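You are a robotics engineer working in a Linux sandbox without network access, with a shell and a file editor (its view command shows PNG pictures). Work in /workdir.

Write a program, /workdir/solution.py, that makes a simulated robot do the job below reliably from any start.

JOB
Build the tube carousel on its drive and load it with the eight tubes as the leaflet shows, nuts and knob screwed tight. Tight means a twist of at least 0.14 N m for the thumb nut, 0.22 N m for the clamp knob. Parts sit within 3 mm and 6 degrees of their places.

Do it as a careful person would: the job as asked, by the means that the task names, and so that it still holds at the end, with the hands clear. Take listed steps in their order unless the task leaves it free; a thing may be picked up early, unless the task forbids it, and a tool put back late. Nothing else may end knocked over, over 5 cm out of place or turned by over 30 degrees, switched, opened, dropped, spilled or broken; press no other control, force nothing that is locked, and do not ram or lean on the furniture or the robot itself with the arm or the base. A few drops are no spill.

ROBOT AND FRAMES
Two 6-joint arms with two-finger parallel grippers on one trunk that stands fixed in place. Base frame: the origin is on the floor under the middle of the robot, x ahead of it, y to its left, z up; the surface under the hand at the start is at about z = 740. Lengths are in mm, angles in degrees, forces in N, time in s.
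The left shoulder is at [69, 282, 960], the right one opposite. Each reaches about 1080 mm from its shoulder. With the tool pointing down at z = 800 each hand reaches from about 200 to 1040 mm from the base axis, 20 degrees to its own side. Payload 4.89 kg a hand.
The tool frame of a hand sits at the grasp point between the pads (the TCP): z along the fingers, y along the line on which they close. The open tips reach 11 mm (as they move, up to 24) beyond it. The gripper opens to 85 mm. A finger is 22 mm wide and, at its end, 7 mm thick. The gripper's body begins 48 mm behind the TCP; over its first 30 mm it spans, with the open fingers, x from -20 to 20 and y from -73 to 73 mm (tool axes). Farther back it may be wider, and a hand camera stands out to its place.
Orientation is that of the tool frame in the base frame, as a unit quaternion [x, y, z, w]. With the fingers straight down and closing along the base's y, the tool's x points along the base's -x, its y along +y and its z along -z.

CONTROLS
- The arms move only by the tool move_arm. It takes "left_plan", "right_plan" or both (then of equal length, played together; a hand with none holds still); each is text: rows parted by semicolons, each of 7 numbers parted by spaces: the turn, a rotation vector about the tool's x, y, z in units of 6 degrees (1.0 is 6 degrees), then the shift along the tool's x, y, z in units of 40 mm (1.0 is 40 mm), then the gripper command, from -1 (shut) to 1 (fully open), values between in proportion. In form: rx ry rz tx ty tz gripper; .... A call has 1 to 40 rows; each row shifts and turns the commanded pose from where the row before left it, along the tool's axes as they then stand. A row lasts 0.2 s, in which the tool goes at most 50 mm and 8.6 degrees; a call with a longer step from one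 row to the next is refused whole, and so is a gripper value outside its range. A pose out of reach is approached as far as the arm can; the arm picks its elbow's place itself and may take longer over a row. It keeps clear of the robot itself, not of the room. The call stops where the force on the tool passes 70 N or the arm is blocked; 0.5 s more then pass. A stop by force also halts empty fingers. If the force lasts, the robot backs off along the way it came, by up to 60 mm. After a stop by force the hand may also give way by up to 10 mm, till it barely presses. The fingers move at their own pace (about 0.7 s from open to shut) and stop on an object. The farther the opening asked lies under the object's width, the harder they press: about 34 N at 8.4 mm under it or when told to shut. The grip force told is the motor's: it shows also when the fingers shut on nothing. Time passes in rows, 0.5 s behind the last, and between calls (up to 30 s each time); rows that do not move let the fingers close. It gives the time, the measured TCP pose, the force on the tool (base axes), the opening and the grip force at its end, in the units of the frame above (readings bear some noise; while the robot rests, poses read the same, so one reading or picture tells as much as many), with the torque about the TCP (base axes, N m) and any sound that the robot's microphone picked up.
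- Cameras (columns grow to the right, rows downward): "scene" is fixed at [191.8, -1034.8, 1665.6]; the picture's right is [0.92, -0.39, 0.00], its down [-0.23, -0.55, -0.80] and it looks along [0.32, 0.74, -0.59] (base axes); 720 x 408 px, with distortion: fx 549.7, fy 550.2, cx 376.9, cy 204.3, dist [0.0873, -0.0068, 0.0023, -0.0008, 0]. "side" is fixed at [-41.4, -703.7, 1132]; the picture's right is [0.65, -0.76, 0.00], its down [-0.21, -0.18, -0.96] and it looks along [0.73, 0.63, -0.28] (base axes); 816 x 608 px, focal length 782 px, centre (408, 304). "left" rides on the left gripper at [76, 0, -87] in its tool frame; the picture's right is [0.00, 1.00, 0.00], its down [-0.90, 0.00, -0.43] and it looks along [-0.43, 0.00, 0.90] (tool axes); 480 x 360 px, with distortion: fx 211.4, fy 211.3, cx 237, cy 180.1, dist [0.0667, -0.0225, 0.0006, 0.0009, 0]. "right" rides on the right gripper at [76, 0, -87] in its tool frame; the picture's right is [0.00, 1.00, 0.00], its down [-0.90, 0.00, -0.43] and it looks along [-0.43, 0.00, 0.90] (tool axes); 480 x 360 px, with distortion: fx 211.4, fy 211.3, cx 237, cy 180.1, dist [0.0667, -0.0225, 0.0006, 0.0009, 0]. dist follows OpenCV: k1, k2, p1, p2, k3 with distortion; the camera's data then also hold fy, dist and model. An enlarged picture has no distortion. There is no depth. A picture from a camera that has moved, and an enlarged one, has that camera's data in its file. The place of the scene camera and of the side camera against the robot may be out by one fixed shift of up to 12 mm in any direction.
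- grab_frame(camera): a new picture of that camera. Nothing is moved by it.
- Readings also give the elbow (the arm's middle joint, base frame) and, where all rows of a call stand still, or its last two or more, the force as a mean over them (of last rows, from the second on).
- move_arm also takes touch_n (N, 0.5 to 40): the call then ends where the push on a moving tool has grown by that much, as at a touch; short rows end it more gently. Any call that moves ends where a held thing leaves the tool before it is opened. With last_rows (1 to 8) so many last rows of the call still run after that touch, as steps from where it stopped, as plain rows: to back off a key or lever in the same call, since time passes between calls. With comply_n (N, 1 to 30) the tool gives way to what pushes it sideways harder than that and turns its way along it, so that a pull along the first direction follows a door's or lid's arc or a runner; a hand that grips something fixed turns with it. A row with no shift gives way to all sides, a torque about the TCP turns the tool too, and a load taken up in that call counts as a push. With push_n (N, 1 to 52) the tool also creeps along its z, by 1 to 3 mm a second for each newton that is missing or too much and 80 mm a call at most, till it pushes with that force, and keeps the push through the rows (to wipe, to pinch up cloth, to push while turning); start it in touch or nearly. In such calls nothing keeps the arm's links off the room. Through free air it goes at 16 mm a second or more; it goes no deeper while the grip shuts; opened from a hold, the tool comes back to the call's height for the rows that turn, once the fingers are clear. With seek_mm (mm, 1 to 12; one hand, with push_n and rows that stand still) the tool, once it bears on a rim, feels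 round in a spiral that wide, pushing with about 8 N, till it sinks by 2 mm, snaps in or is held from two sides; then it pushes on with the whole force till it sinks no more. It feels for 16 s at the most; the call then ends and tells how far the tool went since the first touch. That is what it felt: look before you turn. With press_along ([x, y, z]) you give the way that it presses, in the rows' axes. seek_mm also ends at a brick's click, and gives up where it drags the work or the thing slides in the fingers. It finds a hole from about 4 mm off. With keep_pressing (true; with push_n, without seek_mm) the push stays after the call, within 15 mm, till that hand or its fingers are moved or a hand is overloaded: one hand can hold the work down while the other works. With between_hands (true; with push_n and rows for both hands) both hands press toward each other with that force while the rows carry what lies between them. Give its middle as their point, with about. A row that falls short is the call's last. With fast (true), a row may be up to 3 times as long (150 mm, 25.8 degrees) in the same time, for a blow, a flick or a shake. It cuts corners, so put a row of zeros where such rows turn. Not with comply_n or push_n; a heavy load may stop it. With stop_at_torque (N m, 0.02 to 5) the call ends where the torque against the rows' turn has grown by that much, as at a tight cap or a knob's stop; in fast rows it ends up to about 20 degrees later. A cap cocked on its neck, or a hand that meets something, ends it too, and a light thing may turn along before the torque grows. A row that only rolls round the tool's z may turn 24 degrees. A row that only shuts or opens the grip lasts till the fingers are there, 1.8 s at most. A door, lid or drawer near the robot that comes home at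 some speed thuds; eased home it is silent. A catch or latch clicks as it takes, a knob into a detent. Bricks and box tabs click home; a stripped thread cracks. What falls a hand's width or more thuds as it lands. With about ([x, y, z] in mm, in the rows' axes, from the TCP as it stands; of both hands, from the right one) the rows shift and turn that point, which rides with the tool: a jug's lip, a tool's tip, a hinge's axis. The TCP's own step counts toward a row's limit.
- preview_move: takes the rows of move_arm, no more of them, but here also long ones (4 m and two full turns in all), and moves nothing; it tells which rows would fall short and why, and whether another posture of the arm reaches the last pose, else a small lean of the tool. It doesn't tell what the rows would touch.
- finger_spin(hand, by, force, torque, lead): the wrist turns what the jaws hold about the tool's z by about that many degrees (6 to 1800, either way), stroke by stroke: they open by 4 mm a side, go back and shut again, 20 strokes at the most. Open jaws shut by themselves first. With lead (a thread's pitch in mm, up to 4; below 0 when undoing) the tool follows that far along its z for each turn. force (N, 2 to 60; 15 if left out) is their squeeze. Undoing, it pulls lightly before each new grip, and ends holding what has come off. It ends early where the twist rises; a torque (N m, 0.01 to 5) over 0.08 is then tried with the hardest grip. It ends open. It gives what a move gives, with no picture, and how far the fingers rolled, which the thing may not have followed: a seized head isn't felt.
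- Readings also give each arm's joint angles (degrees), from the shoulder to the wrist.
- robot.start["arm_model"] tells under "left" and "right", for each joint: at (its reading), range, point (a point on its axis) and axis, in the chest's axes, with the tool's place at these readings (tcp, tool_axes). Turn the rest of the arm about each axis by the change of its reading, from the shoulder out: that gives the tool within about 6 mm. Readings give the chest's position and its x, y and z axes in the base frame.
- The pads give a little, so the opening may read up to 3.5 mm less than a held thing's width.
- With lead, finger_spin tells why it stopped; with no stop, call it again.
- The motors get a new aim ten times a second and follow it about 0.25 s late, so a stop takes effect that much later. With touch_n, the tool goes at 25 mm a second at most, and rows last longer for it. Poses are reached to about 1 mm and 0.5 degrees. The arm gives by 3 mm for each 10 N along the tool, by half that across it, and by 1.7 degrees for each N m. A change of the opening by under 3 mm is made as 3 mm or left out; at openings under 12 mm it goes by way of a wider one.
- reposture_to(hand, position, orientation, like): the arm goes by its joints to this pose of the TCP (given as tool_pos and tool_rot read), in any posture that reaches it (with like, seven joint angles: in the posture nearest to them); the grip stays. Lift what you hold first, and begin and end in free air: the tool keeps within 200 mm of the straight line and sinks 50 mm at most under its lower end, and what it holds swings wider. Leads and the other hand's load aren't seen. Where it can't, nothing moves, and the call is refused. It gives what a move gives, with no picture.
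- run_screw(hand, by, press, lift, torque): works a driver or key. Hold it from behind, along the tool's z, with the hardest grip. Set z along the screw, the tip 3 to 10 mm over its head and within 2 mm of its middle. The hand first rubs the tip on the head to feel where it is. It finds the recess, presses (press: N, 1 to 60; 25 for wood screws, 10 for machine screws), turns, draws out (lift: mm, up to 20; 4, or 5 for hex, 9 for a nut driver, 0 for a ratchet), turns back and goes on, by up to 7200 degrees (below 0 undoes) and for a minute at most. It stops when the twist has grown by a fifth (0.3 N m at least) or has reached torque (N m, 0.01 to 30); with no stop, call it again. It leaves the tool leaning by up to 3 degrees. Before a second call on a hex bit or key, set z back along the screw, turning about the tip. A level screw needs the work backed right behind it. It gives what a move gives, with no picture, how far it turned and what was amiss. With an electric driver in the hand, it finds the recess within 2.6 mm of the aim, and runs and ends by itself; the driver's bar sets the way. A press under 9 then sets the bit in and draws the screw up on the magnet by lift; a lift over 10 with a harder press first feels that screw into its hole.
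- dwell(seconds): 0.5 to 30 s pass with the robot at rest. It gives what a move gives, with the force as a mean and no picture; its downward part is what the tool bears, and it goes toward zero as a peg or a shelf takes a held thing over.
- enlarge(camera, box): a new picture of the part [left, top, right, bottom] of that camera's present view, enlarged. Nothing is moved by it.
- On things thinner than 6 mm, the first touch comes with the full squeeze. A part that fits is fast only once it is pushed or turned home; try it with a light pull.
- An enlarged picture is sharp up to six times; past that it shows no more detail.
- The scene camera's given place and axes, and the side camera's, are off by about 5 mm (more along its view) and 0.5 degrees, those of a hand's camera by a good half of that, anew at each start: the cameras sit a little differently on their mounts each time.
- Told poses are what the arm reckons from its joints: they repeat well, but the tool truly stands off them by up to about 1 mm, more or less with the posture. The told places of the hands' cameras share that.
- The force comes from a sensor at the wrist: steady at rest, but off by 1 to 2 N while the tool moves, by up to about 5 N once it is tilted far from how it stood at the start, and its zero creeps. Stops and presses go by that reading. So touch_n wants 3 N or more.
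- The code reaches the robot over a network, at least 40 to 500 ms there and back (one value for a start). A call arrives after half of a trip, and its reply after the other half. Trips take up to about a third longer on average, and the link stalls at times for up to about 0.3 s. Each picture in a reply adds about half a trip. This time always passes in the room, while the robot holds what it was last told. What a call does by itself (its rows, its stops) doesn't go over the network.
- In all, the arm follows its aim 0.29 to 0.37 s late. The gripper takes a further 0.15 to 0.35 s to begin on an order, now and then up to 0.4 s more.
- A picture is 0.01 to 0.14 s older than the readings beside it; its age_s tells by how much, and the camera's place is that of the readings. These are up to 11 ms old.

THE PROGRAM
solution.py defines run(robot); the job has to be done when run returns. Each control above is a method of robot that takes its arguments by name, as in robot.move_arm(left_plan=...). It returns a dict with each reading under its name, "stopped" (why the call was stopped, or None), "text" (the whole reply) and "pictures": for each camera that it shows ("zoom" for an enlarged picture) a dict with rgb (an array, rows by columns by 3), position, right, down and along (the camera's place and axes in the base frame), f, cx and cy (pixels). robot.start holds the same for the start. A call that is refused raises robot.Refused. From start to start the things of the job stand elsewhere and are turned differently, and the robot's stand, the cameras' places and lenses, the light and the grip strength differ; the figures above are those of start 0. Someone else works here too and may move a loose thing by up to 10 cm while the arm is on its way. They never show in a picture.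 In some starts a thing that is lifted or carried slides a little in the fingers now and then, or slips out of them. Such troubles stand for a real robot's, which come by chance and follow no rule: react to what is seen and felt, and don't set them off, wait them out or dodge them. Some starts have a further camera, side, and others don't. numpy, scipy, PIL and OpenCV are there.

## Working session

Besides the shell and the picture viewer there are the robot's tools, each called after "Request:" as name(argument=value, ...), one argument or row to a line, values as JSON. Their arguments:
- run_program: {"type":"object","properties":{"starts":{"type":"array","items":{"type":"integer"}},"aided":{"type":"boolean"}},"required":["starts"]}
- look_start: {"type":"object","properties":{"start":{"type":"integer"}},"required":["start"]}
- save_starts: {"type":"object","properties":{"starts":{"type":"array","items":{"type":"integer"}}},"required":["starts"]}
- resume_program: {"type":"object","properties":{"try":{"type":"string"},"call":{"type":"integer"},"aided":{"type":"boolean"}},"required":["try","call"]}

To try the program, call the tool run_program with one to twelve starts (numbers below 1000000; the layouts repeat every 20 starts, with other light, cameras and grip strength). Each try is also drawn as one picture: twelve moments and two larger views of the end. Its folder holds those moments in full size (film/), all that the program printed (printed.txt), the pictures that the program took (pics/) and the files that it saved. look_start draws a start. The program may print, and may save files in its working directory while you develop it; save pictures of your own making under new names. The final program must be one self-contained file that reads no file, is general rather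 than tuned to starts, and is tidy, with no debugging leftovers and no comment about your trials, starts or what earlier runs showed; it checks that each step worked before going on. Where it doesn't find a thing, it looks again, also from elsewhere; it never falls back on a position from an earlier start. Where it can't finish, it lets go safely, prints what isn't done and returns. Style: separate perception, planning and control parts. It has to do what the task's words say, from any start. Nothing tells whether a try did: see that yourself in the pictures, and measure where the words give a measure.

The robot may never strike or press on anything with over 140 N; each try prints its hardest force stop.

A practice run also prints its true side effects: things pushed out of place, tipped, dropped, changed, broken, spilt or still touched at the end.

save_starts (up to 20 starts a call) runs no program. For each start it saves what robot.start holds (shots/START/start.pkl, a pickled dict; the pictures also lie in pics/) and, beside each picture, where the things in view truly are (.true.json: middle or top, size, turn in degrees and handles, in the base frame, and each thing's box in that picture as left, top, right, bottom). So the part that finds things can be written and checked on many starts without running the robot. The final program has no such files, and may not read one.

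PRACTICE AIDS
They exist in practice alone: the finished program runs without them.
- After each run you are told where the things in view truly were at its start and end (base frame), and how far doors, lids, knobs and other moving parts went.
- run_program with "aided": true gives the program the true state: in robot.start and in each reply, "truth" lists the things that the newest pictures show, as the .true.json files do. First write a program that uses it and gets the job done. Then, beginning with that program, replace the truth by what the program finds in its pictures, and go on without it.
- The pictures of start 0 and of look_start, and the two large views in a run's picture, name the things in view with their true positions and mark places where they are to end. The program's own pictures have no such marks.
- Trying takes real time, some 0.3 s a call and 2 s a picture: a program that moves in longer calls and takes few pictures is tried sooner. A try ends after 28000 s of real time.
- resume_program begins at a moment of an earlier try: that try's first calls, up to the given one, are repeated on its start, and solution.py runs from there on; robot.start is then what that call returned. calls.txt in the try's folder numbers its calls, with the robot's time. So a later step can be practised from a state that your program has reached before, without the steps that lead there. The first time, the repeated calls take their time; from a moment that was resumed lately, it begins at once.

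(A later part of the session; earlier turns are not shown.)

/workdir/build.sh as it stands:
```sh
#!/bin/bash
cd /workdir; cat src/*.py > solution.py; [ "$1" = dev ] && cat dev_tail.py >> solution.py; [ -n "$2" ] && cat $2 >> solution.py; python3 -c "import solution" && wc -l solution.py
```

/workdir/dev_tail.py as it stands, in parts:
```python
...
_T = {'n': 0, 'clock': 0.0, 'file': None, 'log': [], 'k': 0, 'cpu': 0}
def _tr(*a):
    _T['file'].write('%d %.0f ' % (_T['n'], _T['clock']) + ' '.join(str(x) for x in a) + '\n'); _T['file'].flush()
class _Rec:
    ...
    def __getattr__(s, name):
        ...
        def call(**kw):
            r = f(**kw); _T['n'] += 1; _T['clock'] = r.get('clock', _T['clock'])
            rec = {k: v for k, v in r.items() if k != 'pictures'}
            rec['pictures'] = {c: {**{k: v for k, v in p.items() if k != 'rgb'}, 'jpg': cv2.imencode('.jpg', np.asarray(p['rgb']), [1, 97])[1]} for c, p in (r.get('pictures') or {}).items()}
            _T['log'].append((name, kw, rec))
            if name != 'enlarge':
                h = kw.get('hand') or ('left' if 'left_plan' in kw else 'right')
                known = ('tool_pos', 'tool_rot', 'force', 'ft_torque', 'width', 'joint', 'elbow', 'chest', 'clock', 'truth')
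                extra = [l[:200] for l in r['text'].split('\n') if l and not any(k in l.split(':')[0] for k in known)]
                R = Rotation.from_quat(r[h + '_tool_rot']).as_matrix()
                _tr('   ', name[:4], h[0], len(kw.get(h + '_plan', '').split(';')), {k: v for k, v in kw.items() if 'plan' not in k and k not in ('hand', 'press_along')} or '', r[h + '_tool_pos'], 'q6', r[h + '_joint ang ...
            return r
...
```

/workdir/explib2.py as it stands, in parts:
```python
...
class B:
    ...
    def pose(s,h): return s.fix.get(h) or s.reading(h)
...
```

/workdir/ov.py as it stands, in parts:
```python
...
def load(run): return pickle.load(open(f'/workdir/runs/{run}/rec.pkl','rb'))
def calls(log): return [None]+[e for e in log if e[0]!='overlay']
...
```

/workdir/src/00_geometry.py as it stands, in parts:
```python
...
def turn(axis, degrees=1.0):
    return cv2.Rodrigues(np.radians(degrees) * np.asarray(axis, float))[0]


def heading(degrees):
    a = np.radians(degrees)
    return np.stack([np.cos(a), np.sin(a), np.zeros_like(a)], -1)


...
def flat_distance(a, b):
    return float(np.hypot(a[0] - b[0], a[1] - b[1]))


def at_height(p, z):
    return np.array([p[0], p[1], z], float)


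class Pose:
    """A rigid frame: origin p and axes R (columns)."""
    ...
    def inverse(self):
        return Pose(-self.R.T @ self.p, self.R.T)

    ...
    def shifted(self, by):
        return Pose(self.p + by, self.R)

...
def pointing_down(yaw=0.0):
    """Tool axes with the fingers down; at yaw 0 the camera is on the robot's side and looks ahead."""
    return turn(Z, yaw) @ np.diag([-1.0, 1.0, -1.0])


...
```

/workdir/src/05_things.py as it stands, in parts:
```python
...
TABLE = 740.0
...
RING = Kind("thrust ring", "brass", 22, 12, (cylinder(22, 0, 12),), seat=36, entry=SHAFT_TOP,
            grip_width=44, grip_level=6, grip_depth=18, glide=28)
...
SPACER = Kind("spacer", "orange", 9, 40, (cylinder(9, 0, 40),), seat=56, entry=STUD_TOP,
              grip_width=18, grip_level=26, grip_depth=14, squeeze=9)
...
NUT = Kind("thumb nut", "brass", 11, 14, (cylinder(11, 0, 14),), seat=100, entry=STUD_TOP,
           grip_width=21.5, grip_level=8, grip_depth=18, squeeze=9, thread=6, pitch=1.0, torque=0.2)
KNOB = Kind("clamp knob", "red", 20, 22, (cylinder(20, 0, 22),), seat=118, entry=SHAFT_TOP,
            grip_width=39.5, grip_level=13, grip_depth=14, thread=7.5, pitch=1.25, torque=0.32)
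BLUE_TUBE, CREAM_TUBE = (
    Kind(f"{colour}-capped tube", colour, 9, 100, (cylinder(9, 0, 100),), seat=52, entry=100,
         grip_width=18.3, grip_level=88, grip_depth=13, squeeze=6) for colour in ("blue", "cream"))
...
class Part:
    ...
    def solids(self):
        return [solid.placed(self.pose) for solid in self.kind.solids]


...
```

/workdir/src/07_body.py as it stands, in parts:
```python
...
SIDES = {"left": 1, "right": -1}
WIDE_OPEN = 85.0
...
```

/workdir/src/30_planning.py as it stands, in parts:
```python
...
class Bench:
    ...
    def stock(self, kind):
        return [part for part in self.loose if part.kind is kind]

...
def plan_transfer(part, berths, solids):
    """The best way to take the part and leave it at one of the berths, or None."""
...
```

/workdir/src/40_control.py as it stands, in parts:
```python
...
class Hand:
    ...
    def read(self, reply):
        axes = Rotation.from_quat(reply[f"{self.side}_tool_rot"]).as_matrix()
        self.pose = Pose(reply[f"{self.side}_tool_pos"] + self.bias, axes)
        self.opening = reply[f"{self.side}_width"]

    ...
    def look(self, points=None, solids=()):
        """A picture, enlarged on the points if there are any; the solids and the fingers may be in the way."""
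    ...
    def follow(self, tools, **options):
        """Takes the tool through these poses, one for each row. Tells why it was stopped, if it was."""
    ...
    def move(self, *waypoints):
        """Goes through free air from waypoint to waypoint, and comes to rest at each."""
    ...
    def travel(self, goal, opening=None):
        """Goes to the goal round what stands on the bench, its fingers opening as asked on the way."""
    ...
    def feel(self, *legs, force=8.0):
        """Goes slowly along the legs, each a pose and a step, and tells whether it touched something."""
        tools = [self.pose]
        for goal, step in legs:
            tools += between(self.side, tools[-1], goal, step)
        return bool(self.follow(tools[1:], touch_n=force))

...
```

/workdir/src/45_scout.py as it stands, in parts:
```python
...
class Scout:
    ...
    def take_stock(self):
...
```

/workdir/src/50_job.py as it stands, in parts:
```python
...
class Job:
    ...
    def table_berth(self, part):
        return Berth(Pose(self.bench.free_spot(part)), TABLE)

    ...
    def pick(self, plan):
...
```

View /workdir/view/a.png

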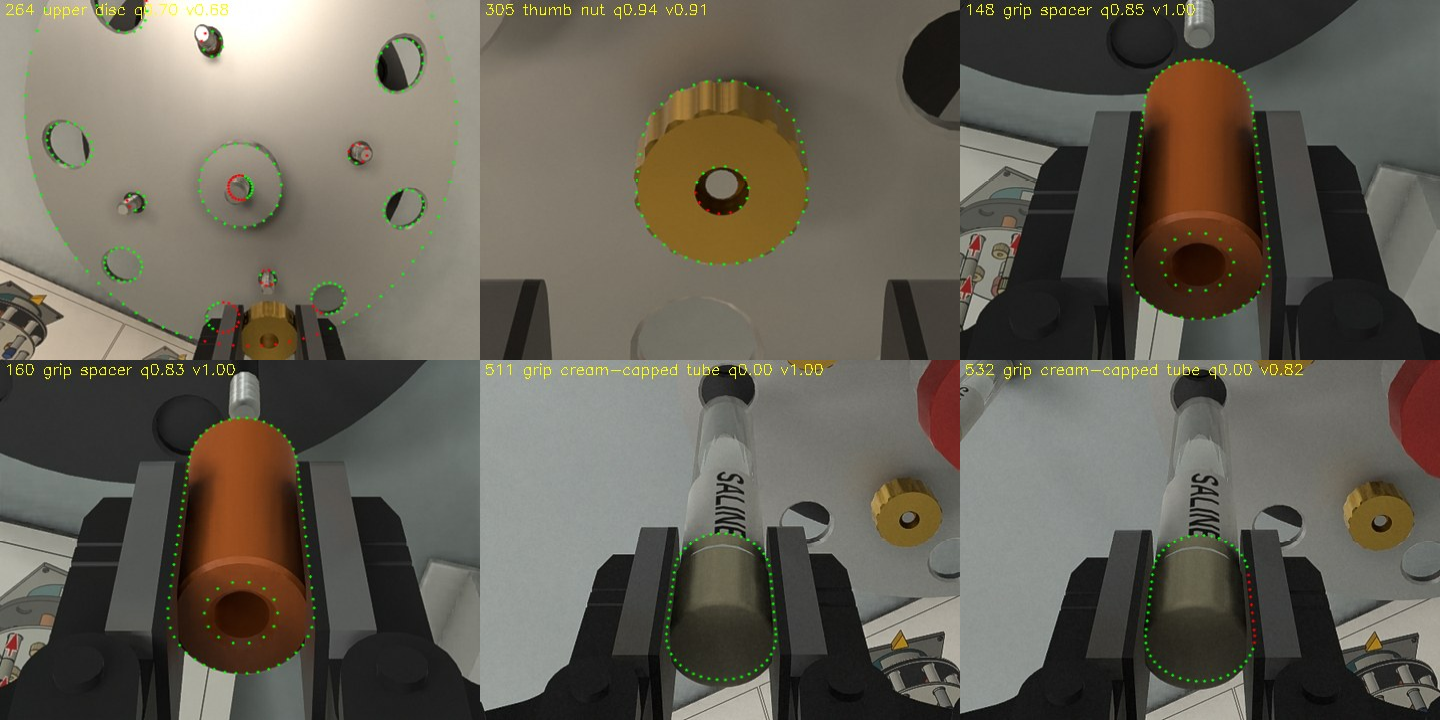

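```bash
cd /workdir && awk '$1>=333 && $1<=345' runs/014_start0/trace.txt | cut -c1-200 | grep -v "move" ; awk '$1>=385 && $1<=431' runs/014_start0/trace.txt | cut -c1-200; python3 - <<'EOF'
from ov import *
st,log=load('014_start0'); C=calls(log)
for t in C[335][2]['truth']: print(t)
EOF
```

```text
333 690 SCAN 
336 692 SCAN 
337 692 INSTALL thumb nut
337 692  plan thumb nut [ 770.56 -454.92  740.  ] ('right', 'tilt 0', array([ 0.,  0., 45.]), 'cost 19', array([628.87, -45.2 , 846.  ]))
343 703 PUT  thumb nut [628.87 -45.2  846.  ]
345 709   in grip thumb nut shift [-0.    0.03 -0.02] turn [-0.  0. -0.] in tool [ 1.74  0.25 26.27] q0.80 v1.00
385 830     fing r 1 {'by': 720, 'lead': 1.0, 'torque': 0.2} [627.3, -44.7, 867.2] q6 83.0 tilt 0 F [-0.8, 0.1, -0.2] w 33.6 0.0 ['fingers rolled: 293.0', 'strokes: 4', 'stopped: the twist at the wris
386 831     move r 4  [627.9, -44.3, 912.2] q6 83.1 tilt 0 F [-0.9, 0.0, -0.6] w 33.6 0.1 
386 831 CONFIRM  thumb nut [628.38 -44.44 846.  ]
387 831   locate thumb nut [627.33 -44.06 840.  ] moved [-1.05  0.38] yaw 30.06 q0.96 v0.93 col 1.00
387 831 INSTALL thumb nut
387 831  plan thumb nut [ 514.41 -165.27  740.  ] ('right', 'tilt 0', array([ 0.,  0., 45.]), 'cost 20', array([628.8 ,  25.51, 846.  ]))
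388 836     move r 16  [514.8, -164.9, 811.6] q6 -0.6 tilt 0 F [-0.7, -0.4, 0.3] w 33.6 0.1 
389 836   locate thumb nut [ 514.9  -164.41  740.  ] moved [0.5  0.86] yaw 0.00 q0.55 v1.00 col 1.00
390 839     move r 12 {'touch_n': 8.0} [515.4, -165.2, 765.9] q6 -0.6 tilt 0 F [-1.0, -0.3, 0.5] w 33.6 0.0 
391 840     move r 1  [515.5, -165.3, 765.8] q6 -0.7 tilt 1 F [-0.9, -0.5, 0.1] w 20.4 26.3 
392 840   locate thumb nut [ 512.34 -164.95  740.  ] moved [-2.56 -0.55] yaw 0.00 q0.39 v0.90 col 1.00
393 843     move r 10 {'touch_n': 25} [515.5, -165.1, 811.2] q6 -0.7 tilt 1 F [-0.9, -0.1, -0.2] w 20.4 26.7 
393 843 PUT  thumb nut [628.8   25.51 846.  ]
394 848     move r 18  [631.4, 24.7, 901.1] q6 27.1 tilt 0 F [-1.1, -0.3, 0.0] w 20.4 27.0 
395 848   in grip thumb nut shift [ 0.   -0.01  0.05] turn [0. 0. 0.] in tool [ 2.15  0.52 25.69] q0.40 v1.00
396 848   locate upper disc [664.2   -9.33 836.  ] moved [ 0.28 -0.06] yaw -0.70 q0.65 v0.55 col 1.00
396 848 LOWER  [629.28  26.45 846.  ]
397 849     move r 3  [632.6, 25.3, 885.4] q6 27.0 tilt 1 F [-0.8, 0.3, -0.1] w 20.4 26.9 
398 852     move r 10 {'touch_n': 8.0} [632.8, 25.7, 877.1] q6 27.6 tilt 0 F [-0.8, 0.0, 1.2] w 20.4 26.9 ["stopped in row 9 (right hand): the force on the tool changed by as much as was asked; the co
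398 852 SEEK
399 864     move r 2 {'push_n': 10, 'seek_mm': 4} [630.1, 16.3, 875.0] q6 25.3 tilt 1 F [-1.3, -0.2, 1.7] w 20.4 27.2 ['the right tool went since the first touch: [-2.7, -9.4, -2.2]', 'stopped in row 
400 866     move r 5 {'touch_n': 8.0} [629.8, 16.8, 874.6] q6 25.4 tilt 1 F [-0.8, -0.7, 1.3] w 20.4 26.5 ["stopped in row 5 (right hand): the force on the tool changed by as much as was asked; the co
401 868     move r 6 {'touch_n': 25} [630.0, 16.3, 899.8] q6 25.3 tilt 1 F [-0.9, -0.3, -1.4] w 20.4 27.0 
402 868   in grip thumb nut shift [0.   0.   0.14] turn [-0.    0.    0.04] in tool [ 2.16  0.52 25.55] q0.33 v1.00
403 868   locate upper disc [664.46 -10.14 836.  ] moved [ 0.26 -0.81] yaw 1.75 q0.64 v0.52 col 1.00
403 868 LOWER  [628.05  24.12 846.  ]
404 869     move r 3  [631.1, 24.0, 886.4] q6 27.2 tilt 0 F [-0.7, -0.4, -0.1] w 20.4 26.8 
405 871     move r 11 {'touch_n': 8.0} [631.4, 23.0, 877.2] q6 27.2 tilt 0 F [-1.0, -0.2, 2.3] w 20.4 26.3 ["stopped in row 9 (right hand): the force on the tool changed by as much as was asked; the c
405 871 SEEK
406 882     move r 2 {'push_n': 10, 'seek_mm': 4} [631.5, 17.4, 874.6] q6 25.6 tilt 2 F [-1.7, 0.3, 1.8] w 20.4 26.7 ['the right tool went since the first touch: [0.1, -5.7, -2.2]', 'stopped in row 2 
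407 884     move r 5 {'touch_n': 8.0} [631.2, 17.9, 874.3] q6 25.6 tilt 2 F [-0.6, -0.6, 1.9] w 20.4 26.0 ["stopped in row 5 (right hand): the force on the tool changed by as much as was asked; the co
408 886     move r 6 {'touch_n': 25} [631.7, 17.6, 900.2] q6 25.6 tilt 2 F [-0.4, 0.5, -1.0] w 20.4 26.5 
409 886   in grip thumb nut shift [0.   0.   0.04] turn [-0.    0.    0.05] in tool [ 2.16  0.52 25.51] q0.33 v1.00
410 886   locate upper disc [664.65  -9.89 836.  ] moved [0.19 0.25] yaw -0.39 q0.68 v0.53 col 1.00
410 886 LOWER  [629.54  25.7  846.  ]
411 888     move r 3  [632.8, 25.4, 885.6] q6 27.4 tilt 1 F [-1.3, -0.2, 0.0] w 20.4 26.0 
412 890     move r 11 {'touch_n': 8.0} [632.8, 24.9, 877.1] q6 26.8 tilt 0 F [0.2, -0.7, 2.1] w 20.4 26.7 ["stopped in row 10 (right hand): the force on the tool changed by as much as was asked; the c
412 890 SEEK
413 906     move r 2 {'push_n': 10, 'seek_mm': 4} [629.5, 16.0, 874.6] q6 24.1 tilt 1 F [-1.6, -0.5, 1.6] w 20.4 26.2 ['the right tool went since the first touch: [-3.3, -9.1, -2.2]', 'stopped in row 
414 908     move r 5 {'touch_n': 8.0} [629.4, 16.4, 874.3] q6 24.1 tilt 2 F [-0.7, -1.4, 1.6] w 20.4 26.1 ["stopped in row 5 (right hand): the force on the tool changed by as much as was asked; the co
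415 909     move r 6 {'touch_n': 25} [629.9, 15.9, 899.7] q6 24.0 tilt 2 F [-1.0, -0.1, -0.5] w 20.4 26.2 
415 909 SETBACK the thumb nut doesn't go into its place
415 909 REGROUP
416 913     move r 15 {'touch_n': 20} [630.2, 15.4, 970.2] q6 23.9 tilt 2 F [-0.7, -0.2, -0.4] w 20.4 26.4 
416 913 PUT  thumb nut [504.11  70.02 740.  ]
417 916     move r 12  [507.7, 69.3, 785.1] q6 33.8 tilt 0 F [-0.6, 0.3, 0.1] w 20.4 26.3 
418 916   in grip thumb nut shift [ 1.25 -0.45 -1.47] turn [-0.01 -0.02  0.01] in tool [ 0.93  0.03 26.98] q0.52 v1.00
418 916 LOWER  [504.11  70.02 740.  ]
419 918     move r 3  [505.8, 69.2, 772.2] q6 33.7 tilt 1 F [-0.9, -0.1, 0.1] w 20.4 26.7 
420 920     move r 6 {'touch_n': 8.0} [506.1, 70.0, 765.6] q6 33.7 tilt 1 F [-0.5, 1.2, 2.9] w 20.4 26.3 
421 921     move r 1  [506.2, 70.0, 763.9] q6 33.7 tilt 1 F [-1.2, 0.0, 0.3] w 33.6 0.0 
422 922     move r 4  [505.9, 70.0, 809.0] q6 33.7 tilt 1 F [-1.2, -0.4, 0.3] w 33.6 0.0 
422 922 SCAN 
424 925     move r 7  [505.9, 69.5, 1000.4] q6 36.0 tilt 0 F [-1.1, -0.5, -0.6] w 85.2 0.2 
424 925 SCAN 
425 925 INSTALL thumb nut
425 925  plan thumb nut [504.11  70.02 740.  ] ('left', 'tilt 0', array([ 0.,  0., 45.]), 'cost 19', array([628.8 ,  25.51, 846.  ]))
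426 929     move r 13  [400.9, -380.2, 1060.4] q6 -16.3 tilt 0 F [-1.4, 0.3, 0.0] w 85.2 0.1 
427 932     move l 11  [503.7, 69.6, 811.2] q6 -3.0 tilt 0 F [-0.1, 0.8, 0.2] w 34.0 0.0 
428 932   locate thumb nut [504.47  69.72 740.  ] moved [ 0.36 -0.3 ] yaw -12.77 q0.40 v1.00 col 1.00
429 935     move l 12 {'touch_n': 8.0} [504.7, 69.0, 765.3] q6 -3.5 tilt 0 F [0.1, 1.2, -0.1] w 34.0 0.1 
430 936     move l 1  [504.7, 69.0, 765.3] q6 -3.5 tilt 0 F [0.1, 1.0, 0.2] w 24.0 31.9 
430 936 SETBACK the fingers closed to 24.0 mm, not on the thumb nut
430 936 REGROUP
431 938     move l 1  [504.7, 69.0, 765.3] q6 -3.5 tilt 0 F [0.4, 1.0, 0.0] w 32.4 0.0 
{'name': 'thrust ring', 'centre': [664.0, -10.0, 782.0], 'size': [44.0, 44.0, 12.0], 'yaw': -62.0, 'tilt': 0, 'foot_top_z': [776.0, 788.0]}
{'name': 'lower disc', 'centre': [664.0, -10.0, 820.0], 'size': [180.0, 180.0, 64.0], 'yaw': -91.0, 'tilt': 0, 'foot_top_z': [788.0, 852.0]}
{'name': 'upper disc', 'centre': [664.0, -10.0, 847.0], 'size': [180.0, 180.0, 22.0], 'yaw': -90.0, 'tilt': 0, 'foot_top_z': [836.0, 858.0]}
{'name': 'spacer', 'centre': [628.0, -45.0, 816.0], 'size': [18.0, 18.0, 40.0], 'yaw': 127.0, 'tilt': 0, 'foot_top_z': [796.0, 836.0]}
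{'name': 'spacer', 'centre': [629.0, 26.0, 816.0], 'size': [18.0, 18.0, 40.0], 'yaw': -152.0, 'tilt': 0, 'foot_top_z': [796.0, 836.0]}
{'name': 'spacer', 'centre': [699.0, -46.0, 816.0], 'size': [18.0, 18.0, 40.0], 'yaw': -171.0, 'tilt': 0, 'foot_top_z': [796.0, 836.0]}
{'name': 'spacer', 'centre': [700.0, 25.0, 816.0], 'size': [18.0, 18.0, 40.0], 'yaw': -17.0, 'tilt': 0, 'foot_top_z': [796.0, 836.0]}
{'name': 'cream-capped saline tube', 'centre': [805.0, 300.0, 794.0], 'size': [18.0, 18.0, 100.0], 'yaw': -90.0, 'tilt': 0, 'foot_top_z': [744.0, 844.0]}
{'name': 'cream-capped saline tube', 'centre': [853.0, 250.0, 794.0], 'size': [18.0, 18.0, 100.0], 'yaw': -90.0, 'tilt': 0, 'foot_top_z': [744.0, 844.0]}
{'name': 'blue-capped broth tube', 'centre': [805.0, 200.0, 794.0], 'size': [18.0, 18.0, 100.0], 'yaw': -90.0, 'tilt': 0, 'foot_top_z': [744.0, 844.0]}
{'name': 'blue-capped broth tube', 'centre': [853.0, 150.0, 794.0], 'size': [18.0, 18.0, 100.0], 'yaw': -90.0, 'tilt': 0, 'foot_top_z': [744.0, 844.0]}
{'name': 'blue-capped broth tube', 'centre': [805.0, 250.0, 794.0], 'size': [18.0, 18.0, 100.0], 'yaw': -90.0, 'tilt': 0, 'foot_top_z': [744.0, 844.0]}
{'name': 'blue-capped broth tube', 'centre': [853.0, 300.0, 794.0], 'size': [18.0, 18.0, 100.0], 'yaw': -90.0, 'tilt': 0, 'foot_top_z': [744.0, 844.0]}
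{'name': 'cream-capped saline tube', 'centre': [853.0, 200.0, 794.0], 'size': [18.0, 18.0, 100.0], 'yaw': -90.0, 'tilt': 0, 'foot_top_z': [744.0, 844.0]}
{'name': 'cream-capped saline tube', 'centre': [805.0, 150.0, 794.0], 'size': [18.0, 18.0, 100.0], 'yaw': -90.0, 'tilt': 0, 'foot_top_z': [744.0, 844.0]}
{'name': 'thumb nut', 'centre': [700.0, 25.0, 847.0], 'size': [22.0, 22.0, 14.0], 'yaw': -18.0, 'tilt': 0, 'foot_top_z': [840.0, 854.0]}
```

```bash
cd /workdir && python3 - <<'EOF'
from ov import *
st,log=load('014_start0'); C=calls(log)
for n in (389,395,428):
  for t in C[n][2]['truth']: 
    if t['name']=='thumb nut': print(n,t)
st,log=load('014_start8'); C=calls(log)
seen=set()
for n in range(203,700):
  for t in C[n][2].get('truth') or []: 
    if t['name']=='thumb nut' and t['centre'][2]<770 and tuple(t['centre']) not in seen: print(n,t); seen.add(tuple(t['centre']))
EOF
python3 ov.py 014_start0 a 3 1 p335 p389 p395 p428 014_start8 p205 p207
```

```text
389 {'name': 'thumb nut', 'centre': [700.0, 24.0, 847.0], 'size': [22.0, 22.0, 14.0], 'yaw': -19.0, 'tilt': 0, 'foot_top_z': [840.0, 854.0]}
395 {'name': 'thumb nut', 'centre': [700.0, 24.0, 847.0], 'size': [22.0, 22.0, 14.0], 'yaw': -19.0, 'tilt': 0, 'foot_top_z': [840.0, 854.0]}
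428 {'name': 'thumb nut', 'centre': [699.0, 26.0, 847.0], 'size': [22.0, 22.0, 14.0], 'yaw': -16.0, 'tilt': 0, 'foot_top_z': [840.0, 854.0]}
203 {'name': 'thumb nut', 'centre': [486.0, 0.0, 747.0], 'size': [22.0, 22.0, 14.0], 'yaw': -141.0, 'tilt': 0, 'foot_top_z': [740.0, 754.0]}
212 {'name': 'thumb nut', 'centre': [486.0, 1.0, 747.0], 'size': [22.0, 22.0, 14.0], 'yaw': -142.0, 'tilt': 0, 'foot_top_z': [740.0, 754.0]}
```

View /workdir/view/a.png

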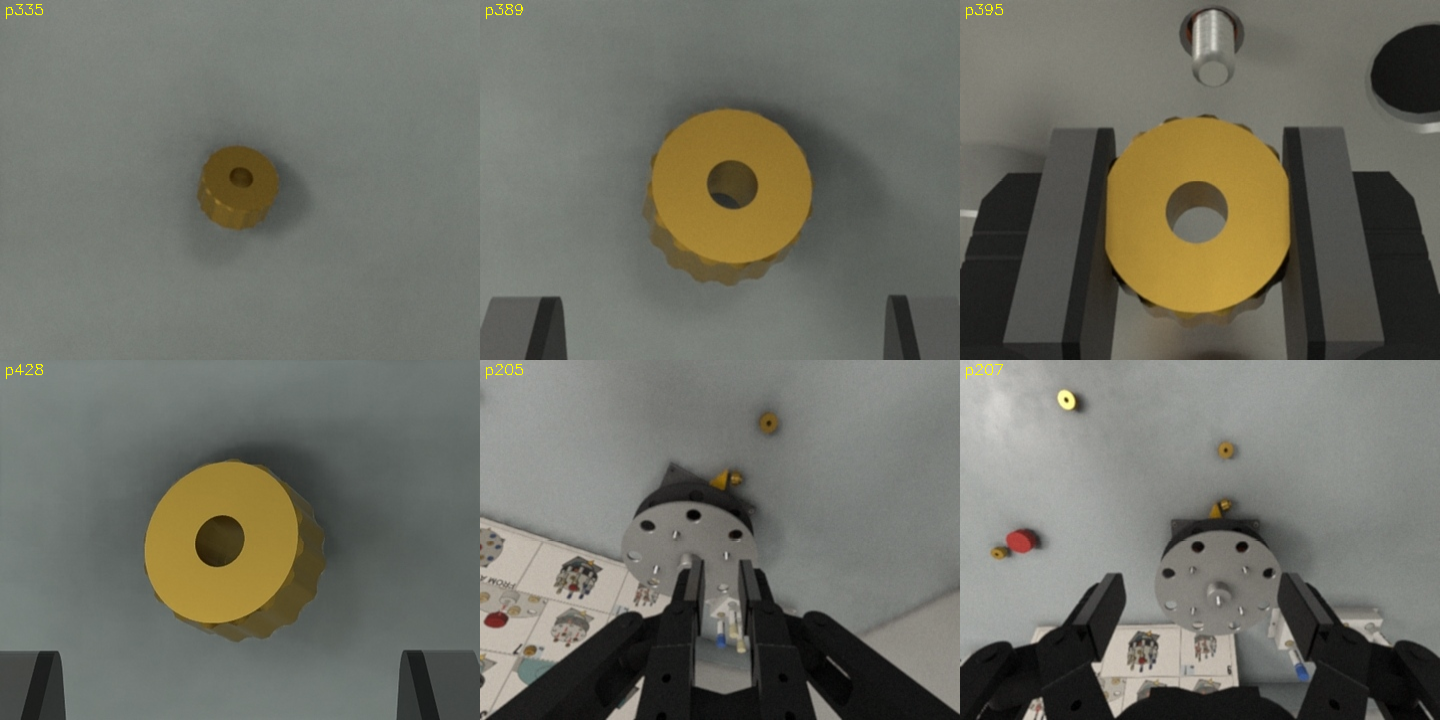

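```bash
cd /workdir
cat > x_drop.py <<'EOF'


def _carry_out(self):
    rng = np.random.default_rng(int(abs(self.hands['left'].pose.p.sum()) * 10))
    self.scout.take_stock()
    bench = self.bench
    _T['log'].append(('overlay', (0, 'cal'), {s: (h.mount.p, h.mount.R, h.white, h.drive.p, h.drive.R) for s, h in self.hands.items()} | {'rack': bench.rack.p, 'leaflet': (bench.leaflet.p, bench.leaflet.R)}))
    order = [p for k in (NUT, KNOB, SPACER, RING) for p in bench.stock(k)] + bench.stock(BLUE_TUBE)[:2] + bench.stock(CREAM_TUBE)[:3]
    for i, part in enumerate(order):
        try:
            kind = part.kind
            plan = plan_transfer(part, [self.table_berth(part)], bench.solids(without=part))
            if plan is None: continue
            hand = self.pick(plan)
            height = rng.choice([25, 50, 135]); lean = rng.choice([0, 0, 0, 50, 70]) if kind is not KNOB else rng.choice([0, 70, 100])
            if kind is NUT and i == 0: lean = 110
            if lean > 60: height = 135 if lean < 90 else 170
            goal = Pose(at_height(plan.berth.pose.p, TABLE + height), part.pose.R) @ hand.load.pose.inverse()
            if lean:
                hand.travel(Pose(goal.p + 0 * Z, pointing_down(0)))
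                goal = Pose(goal.p, pointing_down(0) @ turn(Y, lean))
                hand.follow([Pose(goal.p, pointing_down(0) @ turn(Y, a)) for a in np.linspace(0, lean, 15)])
            else:
                hand.travel(goal)
            way = heading(rng.uniform(0, 360)) * rng.choice([0, 15, 30]); hand.load = None
            hand.asked = kind.grip_width + 12
            _tr('DROP', kind.name, height, lean, way)
            hand.follow([hand.pose.shifted(way * k) for k in (1, 2, 3)])
            if lean: hand.follow([Pose(hand.pose.p, pointing_down(0) @ turn(Y, a)) for a in np.linspace(lean, 0, 15)])
            hand.travel(Pose(at_height(goal.p, 1000), pointing_down()), WIDE_OPEN)
            hand.look(); n0 = _T['n']
            truth = hand.robot.grab_frame(camera=hand.side)['truth']
            word = kind.name.split('-')[0].split()[-1]
            new = [t for t in truth if word in t['name'] and all(flat_distance(t['centre'], p.middle) > 8 for p in bench.loose)]
            if not new: _tr('LOST'); continue
            t = min(new, key=lambda t: flat_distance(t['centre'], goal.p)); c = np.array(t['centre'])
            r = max(kind.radius, kind.height / 2) + 14
            pts = c + r * np.array([X, -X, Y, -Y, Z, -Z]); ns = []
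            hand.look(pts); ns.append(_T['n'])
            bench.loose.append(Part(kind, Pose(c - kind.height / 2 * Z)))
            for off, yaw in ((rng.uniform(-50, 50, 3) + (0, 0, 150), rng.uniform(-60, 60)), ((0, 0, 75), rng.uniform(-90, 90))):
                hand.travel(Pose(c + off, pointing_down(yaw)), 34 if off[2] == 75 else WIDE_OPEN)
                hand.look(pts); ns.append(_T['n'])
            t2 = min(hand.robot.grab_frame(camera=hand.side)['truth'], key=lambda u: flat_distance(u['centre'], c))
            _tr('SAMPLE', kind.name, '|', hand.side, n0, ns, t, t2['centre'], 'from', goal.p)
            _T['log'].append(('overlay', (0, 'sample'), (kind.name, hand.side, n0, ns, t, t2)))
        except Setback as e:
            _tr('ERR', e); h = self.working; h.load = None
            with suppress(Setback): h.travel(Pose(at_height(h.pose.p, 1000), pointing_down()), WIDE_OPEN)
Job.carry_out = _carry_out
EOF
./build.sh dev x_drop.py
```

```text
1589 solution.py
```

Request:
run_program(
  starts=[1,7,2,3],
  aided=true,
)

```text
start 1: the program crashed; ended at 124 s after 87 calls; force stops 0; side effects: none; picture: runs/015_start1/film.png
truly, at the start (base frame, mm): thrust ring middle [425.0, 25.0, 746.0], turned -40.0 degrees; lower disc middle [660.0, 285.0, 772.0], turned -101.0 degrees; upper disc middle [697.0, -173.0, 751.0], turned -91.0 degrees; spacer middle [514.0, -19.0, 760.0], turned 47.0 degrees; spacer middle [995.0, 331.0, 760.0], turned -46.0 degrees; spacer middle [594.0, 422.0, 760.0], turned 50.0 degrees; spacer middle [702.0, 555.0, 760.0], turned -98.0 degrees; cream-capped saline tube middle [805.0, 350.0, 794.0], turned -90.0 degrees; cream-capped saline tube middle [853.0, 300.0, 794.0], turned -90.0 degrees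; blue-capped broth tube middle [805.0, 250.0, 794.0], turned -90.0 degrees; blue-capped broth tube middle [853.0, 200.0, 794.0], turned -90.0 degrees; blue-capped broth tube middle [805.0, 300.0, 794.0], turned -90.0 degrees; blue-capped broth tube middle [853.0, 350.0, 794.0], turned -90.0 degrees; cream-capped saline tube middle [853.0, 250.0, 794.0], turned -90.0 degrees; cream-capped saline tube middle [805.0, 200.0, 794.0], turned -90.0 degrees; thumb nut middle [561.0, -45.0, 747.0], turned 22.0 degrees
truly, at the end (base frame, mm): thrust ring middle [425.0, 25.0, 746.0], turned -40.0 degrees; lower disc middle [660.0, 285.0, 772.0], turned -101.0 degrees; upper disc middle [697.0, -173.0, 751.0], turned -91.0 degrees; spacer middle [514.0, -19.0, 760.0], turned 47.0 degrees; spacer middle [995.0, 331.0, 760.0], turned -46.0 degrees; spacer middle [594.0, 422.0, 760.0], turned 50.0 degrees; spacer middle [702.0, 555.0, 760.0], turned -98.0 degrees; cream-capped saline tube middle [805.0, 350.0, 794.0], turned -90.0 degrees; cream-capped saline tube middle [853.0, 300.0, 794.0], turned -90.0 degrees; blue-capped broth tube middle [805.0, 250.0, 794.0], turned -90.0 degrees; blue-capped broth tube middle [853.0, 200.0, 794.0], turned -90.0 degrees; blue-capped broth tube middle [805.0, 300.0, 794.0], turned -90.0 degrees; blue-capped broth tube middle [853.0, 350.0, 794.0], turned -90.0 degrees; cream-capped saline tube middle [853.0, 250.0, 794.0], turned -90.0 degrees; cream-capped saline tube middle [805.0, 200.0, 794.0], turned -92.0 degrees; thumb nut middle [561.0, -45.0, 747.0], turned 22.0 degrees
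Traceback (most recent call last):
  File "solution.py", line 1535, in run
    try: _run(_Rec(robot))
         ~~~~^^^^^^^^^^^^^
  File "solution.py", line 1470, in run
    job.carry_out()
    ~~~~~~~~~~~~~^^
  File "solution.py", line 1571, in _carry_out
    truth = hand.robot.grab_frame(camera=hand.side)['truth']
            ~~~~~~~~~~~~~~~~~~~~~^^^^^^^^^^^^^^^^^^
  File "solution.py", line 1496, in call
    R = Rotation.from_quat(r[h + '_tool_rot']).as_matrix()
                           ~^^^^^^^^^^^^^^^^^
KeyError: 'right_tool_rot'

start 7: the program crashed; ended at 146 s after 106 calls; force stops 0; side effects: tc nut0 on the floor; picture: runs/015_start7/film.png
truly, at the start (base frame, mm): thrust ring middle [527.0, 112.0, 746.0], turned 135.0 degrees; lower disc middle [666.0, 254.0, 772.0], turned -90.0 degrees; upper disc middle [715.0, -150.0, 751.0], turned -81.0 degrees; spacer middle [925.0, 435.0, 760.0], turned -80.0 degrees; spacer middle [793.0, 123.0, 760.0], turned 21.0 degrees; spacer middle [646.0, 386.0, 760.0], turned -119.0 degrees; spacer middle [451.0, 88.0, 760.0], turned -106.0 degrees; cream-capped saline tube middle [805.0, 350.0, 794.0], turned -90.0 degrees; cream-capped saline tube middle [853.0, 300.0, 794.0], turned -90.0 degrees; blue-capped broth tube middle [805.0, 250.0, 794.0], turned -90.0 degrees; blue-capped broth tube middle [853.0, 200.0, 794.0], turned -90.0 degrees; blue-capped broth tube middle [805.0, 300.0, 794.0], turned -90.0 degrees; blue-capped broth tube middle [853.0, 350.0, 794.0], turned -90.0 degrees; cream-capped saline tube middle [853.0, 250.0, 794.0], turned -90.0 degrees; cream-capped saline tube middle [805.0, 200.0, 794.0], turned -90.0 degrees; thumb nut middle [757.0, 73.0, 747.0],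 turned 54.0 degrees
truly, at the end (base frame, mm): thrust ring middle [527.0, 112.0, 746.0], turned 135.0 degrees; lower disc middle [666.0, 254.0, 772.0], turned -90.0 degrees; upper disc middle [715.0, -150.0, 751.0], turned -81.0 degrees; spacer middle [925.0, 435.0, 760.0], turned -80.0 degrees; spacer middle [793.0, 123.0, 760.0], turned 21.0 degrees; spacer middle [646.0, 386.0, 760.0], turned -119.0 degrees; spacer middle [451.0, 88.0, 760.0], turned -106.0 degrees; cream-capped saline tube middle [805.0, 350.0, 794.0], turned -90.0 degrees; cream-capped saline tube middle [853.0, 300.0, 794.0], turned -90.0 degrees; blue-capped broth tube middle [805.0, 250.0, 794.0], turned -90.0 degrees; blue-capped broth tube middle [853.0, 200.0, 794.0], turned -90.0 degrees; blue-capped broth tube middle [805.0, 300.0, 794.0], turned -90.0 degrees; blue-capped broth tube middle [853.0, 350.0, 794.0], turned -90.0 degrees; cream-capped saline tube middle [853.0, 250.0, 794.0], turned -90.0 degrees; cream-capped saline tube middle [805.0, 200.0, 794.0], turned -90.0 degrees; thumb nut middle [502.0, 259.0, 10.0], turned 38.0 degrees
Traceback (most recent call last):
  File "solution.py", line 1535, in run
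    try: _run(_Rec(robot))
         ~~~~^^^^^^^^^^^^^
  File "solution.py", line 1470, in run
    job.carry_out()
    ~~~~~~~~~~~~~^^
  File "solution.py", line 1571, in _carry_out
    truth = hand.robot.grab_frame(camera=hand.side)['truth']
            ~~~~~~~~~~~~~~~~~~~~~^^^^^^^^^^^^^^^^^^
  File "solution.py", line 1496, in call
    R = Rotation.from_quat(r[h + '_tool_rot']).as_matrix()
                           ~^^^^^^^^^^^^^^^^^
KeyError: 'right_tool_rot'

start 2: the program crashed; ended at 128 s after 93 calls; force stops 0; side effects: none; picture: runs/015_start2/film.png
truly, at the start (base frame, mm): thrust ring middle [487.0, 322.0, 746.0], turned -108.0 degrees; lower disc middle [671.0, 250.0, 772.0], turned -92.0 degrees; upper disc middle [717.0, -159.0, 751.0], turned -87.0 degrees; spacer middle [703.0, 410.0, 760.0], turned 137.0 degrees; spacer middle [635.0, 521.0, 760.0], turned -32.0 degrees; spacer middle [908.0, 440.0, 760.0], turned -71.0 degrees; spacer middle [503.0, 111.0, 760.0], turned 129.0 degrees; cream-capped saline tube middle [805.0, 350.0, 794.0], turned -90.0 degrees; cream-capped saline tube middle [853.0, 300.0, 794.0], turned -90.0 degrees; blue-capped broth tube middle [805.0, 250.0, 794.0], turned -90.0 degrees; blue-capped broth tube middle [853.0, 200.0, 794.0], turned -90.0 degrees; blue-capped broth tube middle [805.0, 300.0, 794.0], turned -90.0 degrees; blue-capped broth tube middle [853.0, 350.0, 794.0], turned -90.0 degrees; cream-capped saline tube middle [853.0, 250.0, 794.0], turned -90.0 degrees; cream-capped saline tube middle [805.0, 200.0, 794.0], turned -90.0 degrees; thumb nut middle [737.0, -294.0, 747.0], turned -80.0 degrees
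truly, at the end (base frame, mm): thrust ring middle [487.0, 322.0, 746.0], turned -108.0 degrees; lower disc middle [671.0, 250.0, 772.0], turned -92.0 degrees; upper disc middle [717.0, -159.0, 751.0], turned -87.0 degrees; spacer middle [703.0, 410.0, 760.0], turned 137.0 degrees; spacer middle [635.0, 521.0, 760.0], turned -32.0 degrees; spacer middle [908.0, 440.0, 760.0], turned -71.0 degrees; spacer middle [503.0, 111.0, 760.0], turned 129.0 degrees; cream-capped saline tube middle [805.0, 350.0, 794.0], turned -90.0 degrees; cream-capped saline tube middle [853.0, 300.0, 794.0], turned -90.0 degrees; blue-capped broth tube middle [805.0, 250.0, 794.0], turned -90.0 degrees; blue-capped broth tube middle [853.0, 200.0, 794.0], turned -90.0 degrees; blue-capped broth tube middle [805.0, 300.0, 794.0], turned -90.0 degrees; blue-capped broth tube middle [853.0, 350.0, 794.0], turned -90.0 degrees; cream-capped saline tube middle [853.0, 250.0, 794.0], turned -90.0 degrees; cream-capped saline tube middle [805.0, 200.0, 794.0], turned -90.0 degrees; thumb nut middle [737.0, -294.0, 747.0], turned -80.0 degrees
Traceback (most recent call last):
  File "solution.py", line 1535, in run
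    try: _run(_Rec(robot))
         ~~~~^^^^^^^^^^^^^
  File "solution.py", line 1470, in run
    job.carry_out()
    ~~~~~~~~~~~~~^^
  File "solution.py", line 1571, in _carry_out
    truth = hand.robot.grab_frame(camera=hand.side)['truth']
            ~~~~~~~~~~~~~~~~~~~~~^^^^^^^^^^^^^^^^^^
  File "solution.py", line 1496, in call
    R = Rotation.from_quat(r[h + '_tool_rot']).as_matrix()
                           ~^^^^^^^^^^^^^^^^^
KeyError: 'right_tool_rot'

start 3: the program crashed; ended at 124 s after 85 calls; force stops 0; side effects: tc nut1 on the floor; picture: runs/015_start3/film.png
truly, at the start (base frame, mm): thrust ring middle [604.0, 420.0, 746.0], turned 156.0 degrees; lower disc middle [583.0, 230.0, 772.0], turned -88.0 degrees; upper disc middle [643.0, -233.0, 751.0], turned -76.0 degrees; spacer middle [446.0, 94.0, 760.0], turned -78.0 degrees; spacer middle [504.0, 429.0, 760.0], turned -160.0 degrees; spacer middle [827.0, 423.0, 760.0], turned 158.0 degrees; spacer middle [665.0, 367.0, 760.0], turned -96.0 degrees; cream-capped saline tube middle [755.0, 300.0, 794.0], turned -90.0 degrees; cream-capped saline tube middle [803.0, 250.0, 794.0], turned -90.0 degrees; blue-capped broth tube middle [755.0, 200.0, 794.0], turned -90.0 degrees; blue-capped broth tube middle [803.0, 150.0, 794.0], turned -90.0 degrees; blue-capped broth tube middle [755.0, 250.0, 794.0], turned -90.0 degrees; blue-capped broth tube middle [803.0, 300.0, 794.0], turned -90.0 degrees; cream-capped saline tube middle [803.0, 200.0, 794.0], turned -90.0 degrees; cream-capped saline tube middle [755.0, 150.0, 794.0], turned -90.0 degrees; thumb nut middle [469.0, -253.0, 747.0], turned 26.0 degrees
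truly, at the end (base frame, mm): thrust ring middle [604.0, 420.0, 746.0], turned 156.0 degrees; lower disc middle [583.0, 230.0, 772.0], turned -88.0 degrees; upper disc middle [643.0, -233.0, 751.0], turned -76.0 degrees; spacer middle [446.0, 94.0, 760.0], turned -78.0 degrees; spacer middle [504.0, 429.0, 760.0], turned -160.0 degrees; spacer middle [827.0, 423.0, 760.0], turned 158.0 degrees; spacer middle [665.0, 367.0, 760.0], turned -96.0 degrees; cream-capped saline tube middle [755.0, 300.0, 794.0], turned -90.0 degrees; cream-capped saline tube middle [803.0, 250.0, 794.0], turned -90.0 degrees; blue-capped broth tube middle [755.0, 200.0, 794.0], turned -90.0 degrees; blue-capped broth tube middle [803.0, 150.0, 794.0], turned -90.0 degrees; blue-capped broth tube middle [755.0, 250.0, 794.0], turned -90.0 degrees; blue-capped broth tube middle [803.0, 300.0, 794.0], turned -90.0 degrees; cream-capped saline tube middle [803.0, 200.0, 794.0], turned -90.0 degrees; cream-capped saline tube middle [755.0, 150.0, 794.0], turned -90.0 degrees; thumb nut middle [469.0, -253.0, 747.0], turned 26.0 degrees
Traceback (most recent call last):
  File "solution.py", line 1535, in run
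    try: _run(_Rec(robot))
         ~~~~^^^^^^^^^^^^^
  File "solution.py", line 1470, in run
    job.carry_out()
    ~~~~~~~~~~~~~^^
  File "solution.py", line 1571, in _carry_out
    truth = hand.robot.grab_frame(camera=hand.side)['truth']
            ~~~~~~~~~~~~~~~~~~~~~^^^^^^^^^^^^^^^^^^
  File "solution.py", line 1496, in call
    R = Rotation.from_quat(r[h + '_tool_rot']).as_matrix()
                           ~^^^^^^^^^^^^^^^^^
KeyError: 'right_tool_rot'
```

```bash
cd /workdir && sed -i "s/if name != 'enlarge':/if name not in ('enlarge', 'grab_frame'):/" dev_tail.py && python3 - <<'EOF'
import pickle
s=pickle.load(open('/workdir/shots/0/start.pkl','rb'))
print([j['range'] for j in s['arm_model']['left']['joints']] if 'joints' in s['arm_model']['left'] else s['arm_model']['left'])
t=open('/workdir/x_drop.py').read()
a=t.index("            height = rng"); b=t.index("            way = heading")
t=t[:a]+'''            height = rng.choice([30, 50, 135, 135]); lean = 75 if (kind is NUT and i == 0) or (kind is KNOB and rng.random() < 0.6) else 0
            goal = Pose(at_height(plan.berth.pose.p, TABLE + height), part.pose.R) @ hand.load.pose.inverse()
            if lean:
                height = 0; y0 = -140 * SIDES[hand.side]
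                goal = Pose((470, 200 * SIDES[hand.side], 900), pointing_down(y0)); hand.travel(goal)
                hand.follow([Pose(goal.p, pointing_down(y0) @ turn(Y, a)) for a in np.linspace(0, lean, 15)])
                hand.feel((Pose(at_height(goal.p, 772), hand.pose.R), 5))
            else:
                hand.travel(goal)
'''+t[b:]
t=t.replace("rng.choice([0, 15, 30])","(0 if lean else rng.choice([0, 15, 30]))").replace("if lean: hand.follow([Pose(hand.pose.p, pointing_down(0) @ turn(Y, a)) for a in np.linspace(lean, 0, 15)])","if lean: hand.move(hand.pose.shifted(130 * Z)); hand.follow([Pose(hand.pose.p, pointing_down(y0) @ turn(Y, a)) for a in np.linspace(lean, 0, 15)])")
open('/workdir/x_drop.py','w').write(t)
EOF
./build.sh dev x_drop.py
```

```text
{'at': [-3.79, -0.18, 0.0, 101.16, 100.96, 89.99, -3.79], 'range': [[-170.0, 170.0], [-95.0, 112.0], [0.0, 0.0], [2.0, 164.0], [-66.0, 273.0], [-170.0, 170.0], [-175.0, 175.0]], 'point': [[60.0, 420.0, 0.0], [69.1, 282.3, 0.0], [69.1, 282.3, 0.0], [59.1, 412.9, 425.0], [443.1, 438.3, 350.4], [451.5, 311.6, 350.4], [551.3, 318.2, 250.4]], 'axis': [[0.0, 0.0, -1.0], [-0.0661, 0.9978, 0.0], [0.0, 0.0, 0.0], [-0.0661, 0.9978, 0.0], [0.0661, -0.9978, 0.0], [0.9978, 0.0661, -0.0002], [0.0002, 0.0003, 1.0]], 'slides': [False, False, False, False, False, False, False], 'tcp': [551.2, 318.2, 108.3], 'tool_axes': [[-1.0, 0.0001, 0.0002], [0.0001, 1.0, -0.0003], [-0.0002, -0.0003, -1.0]]}
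1588 solution.py
```

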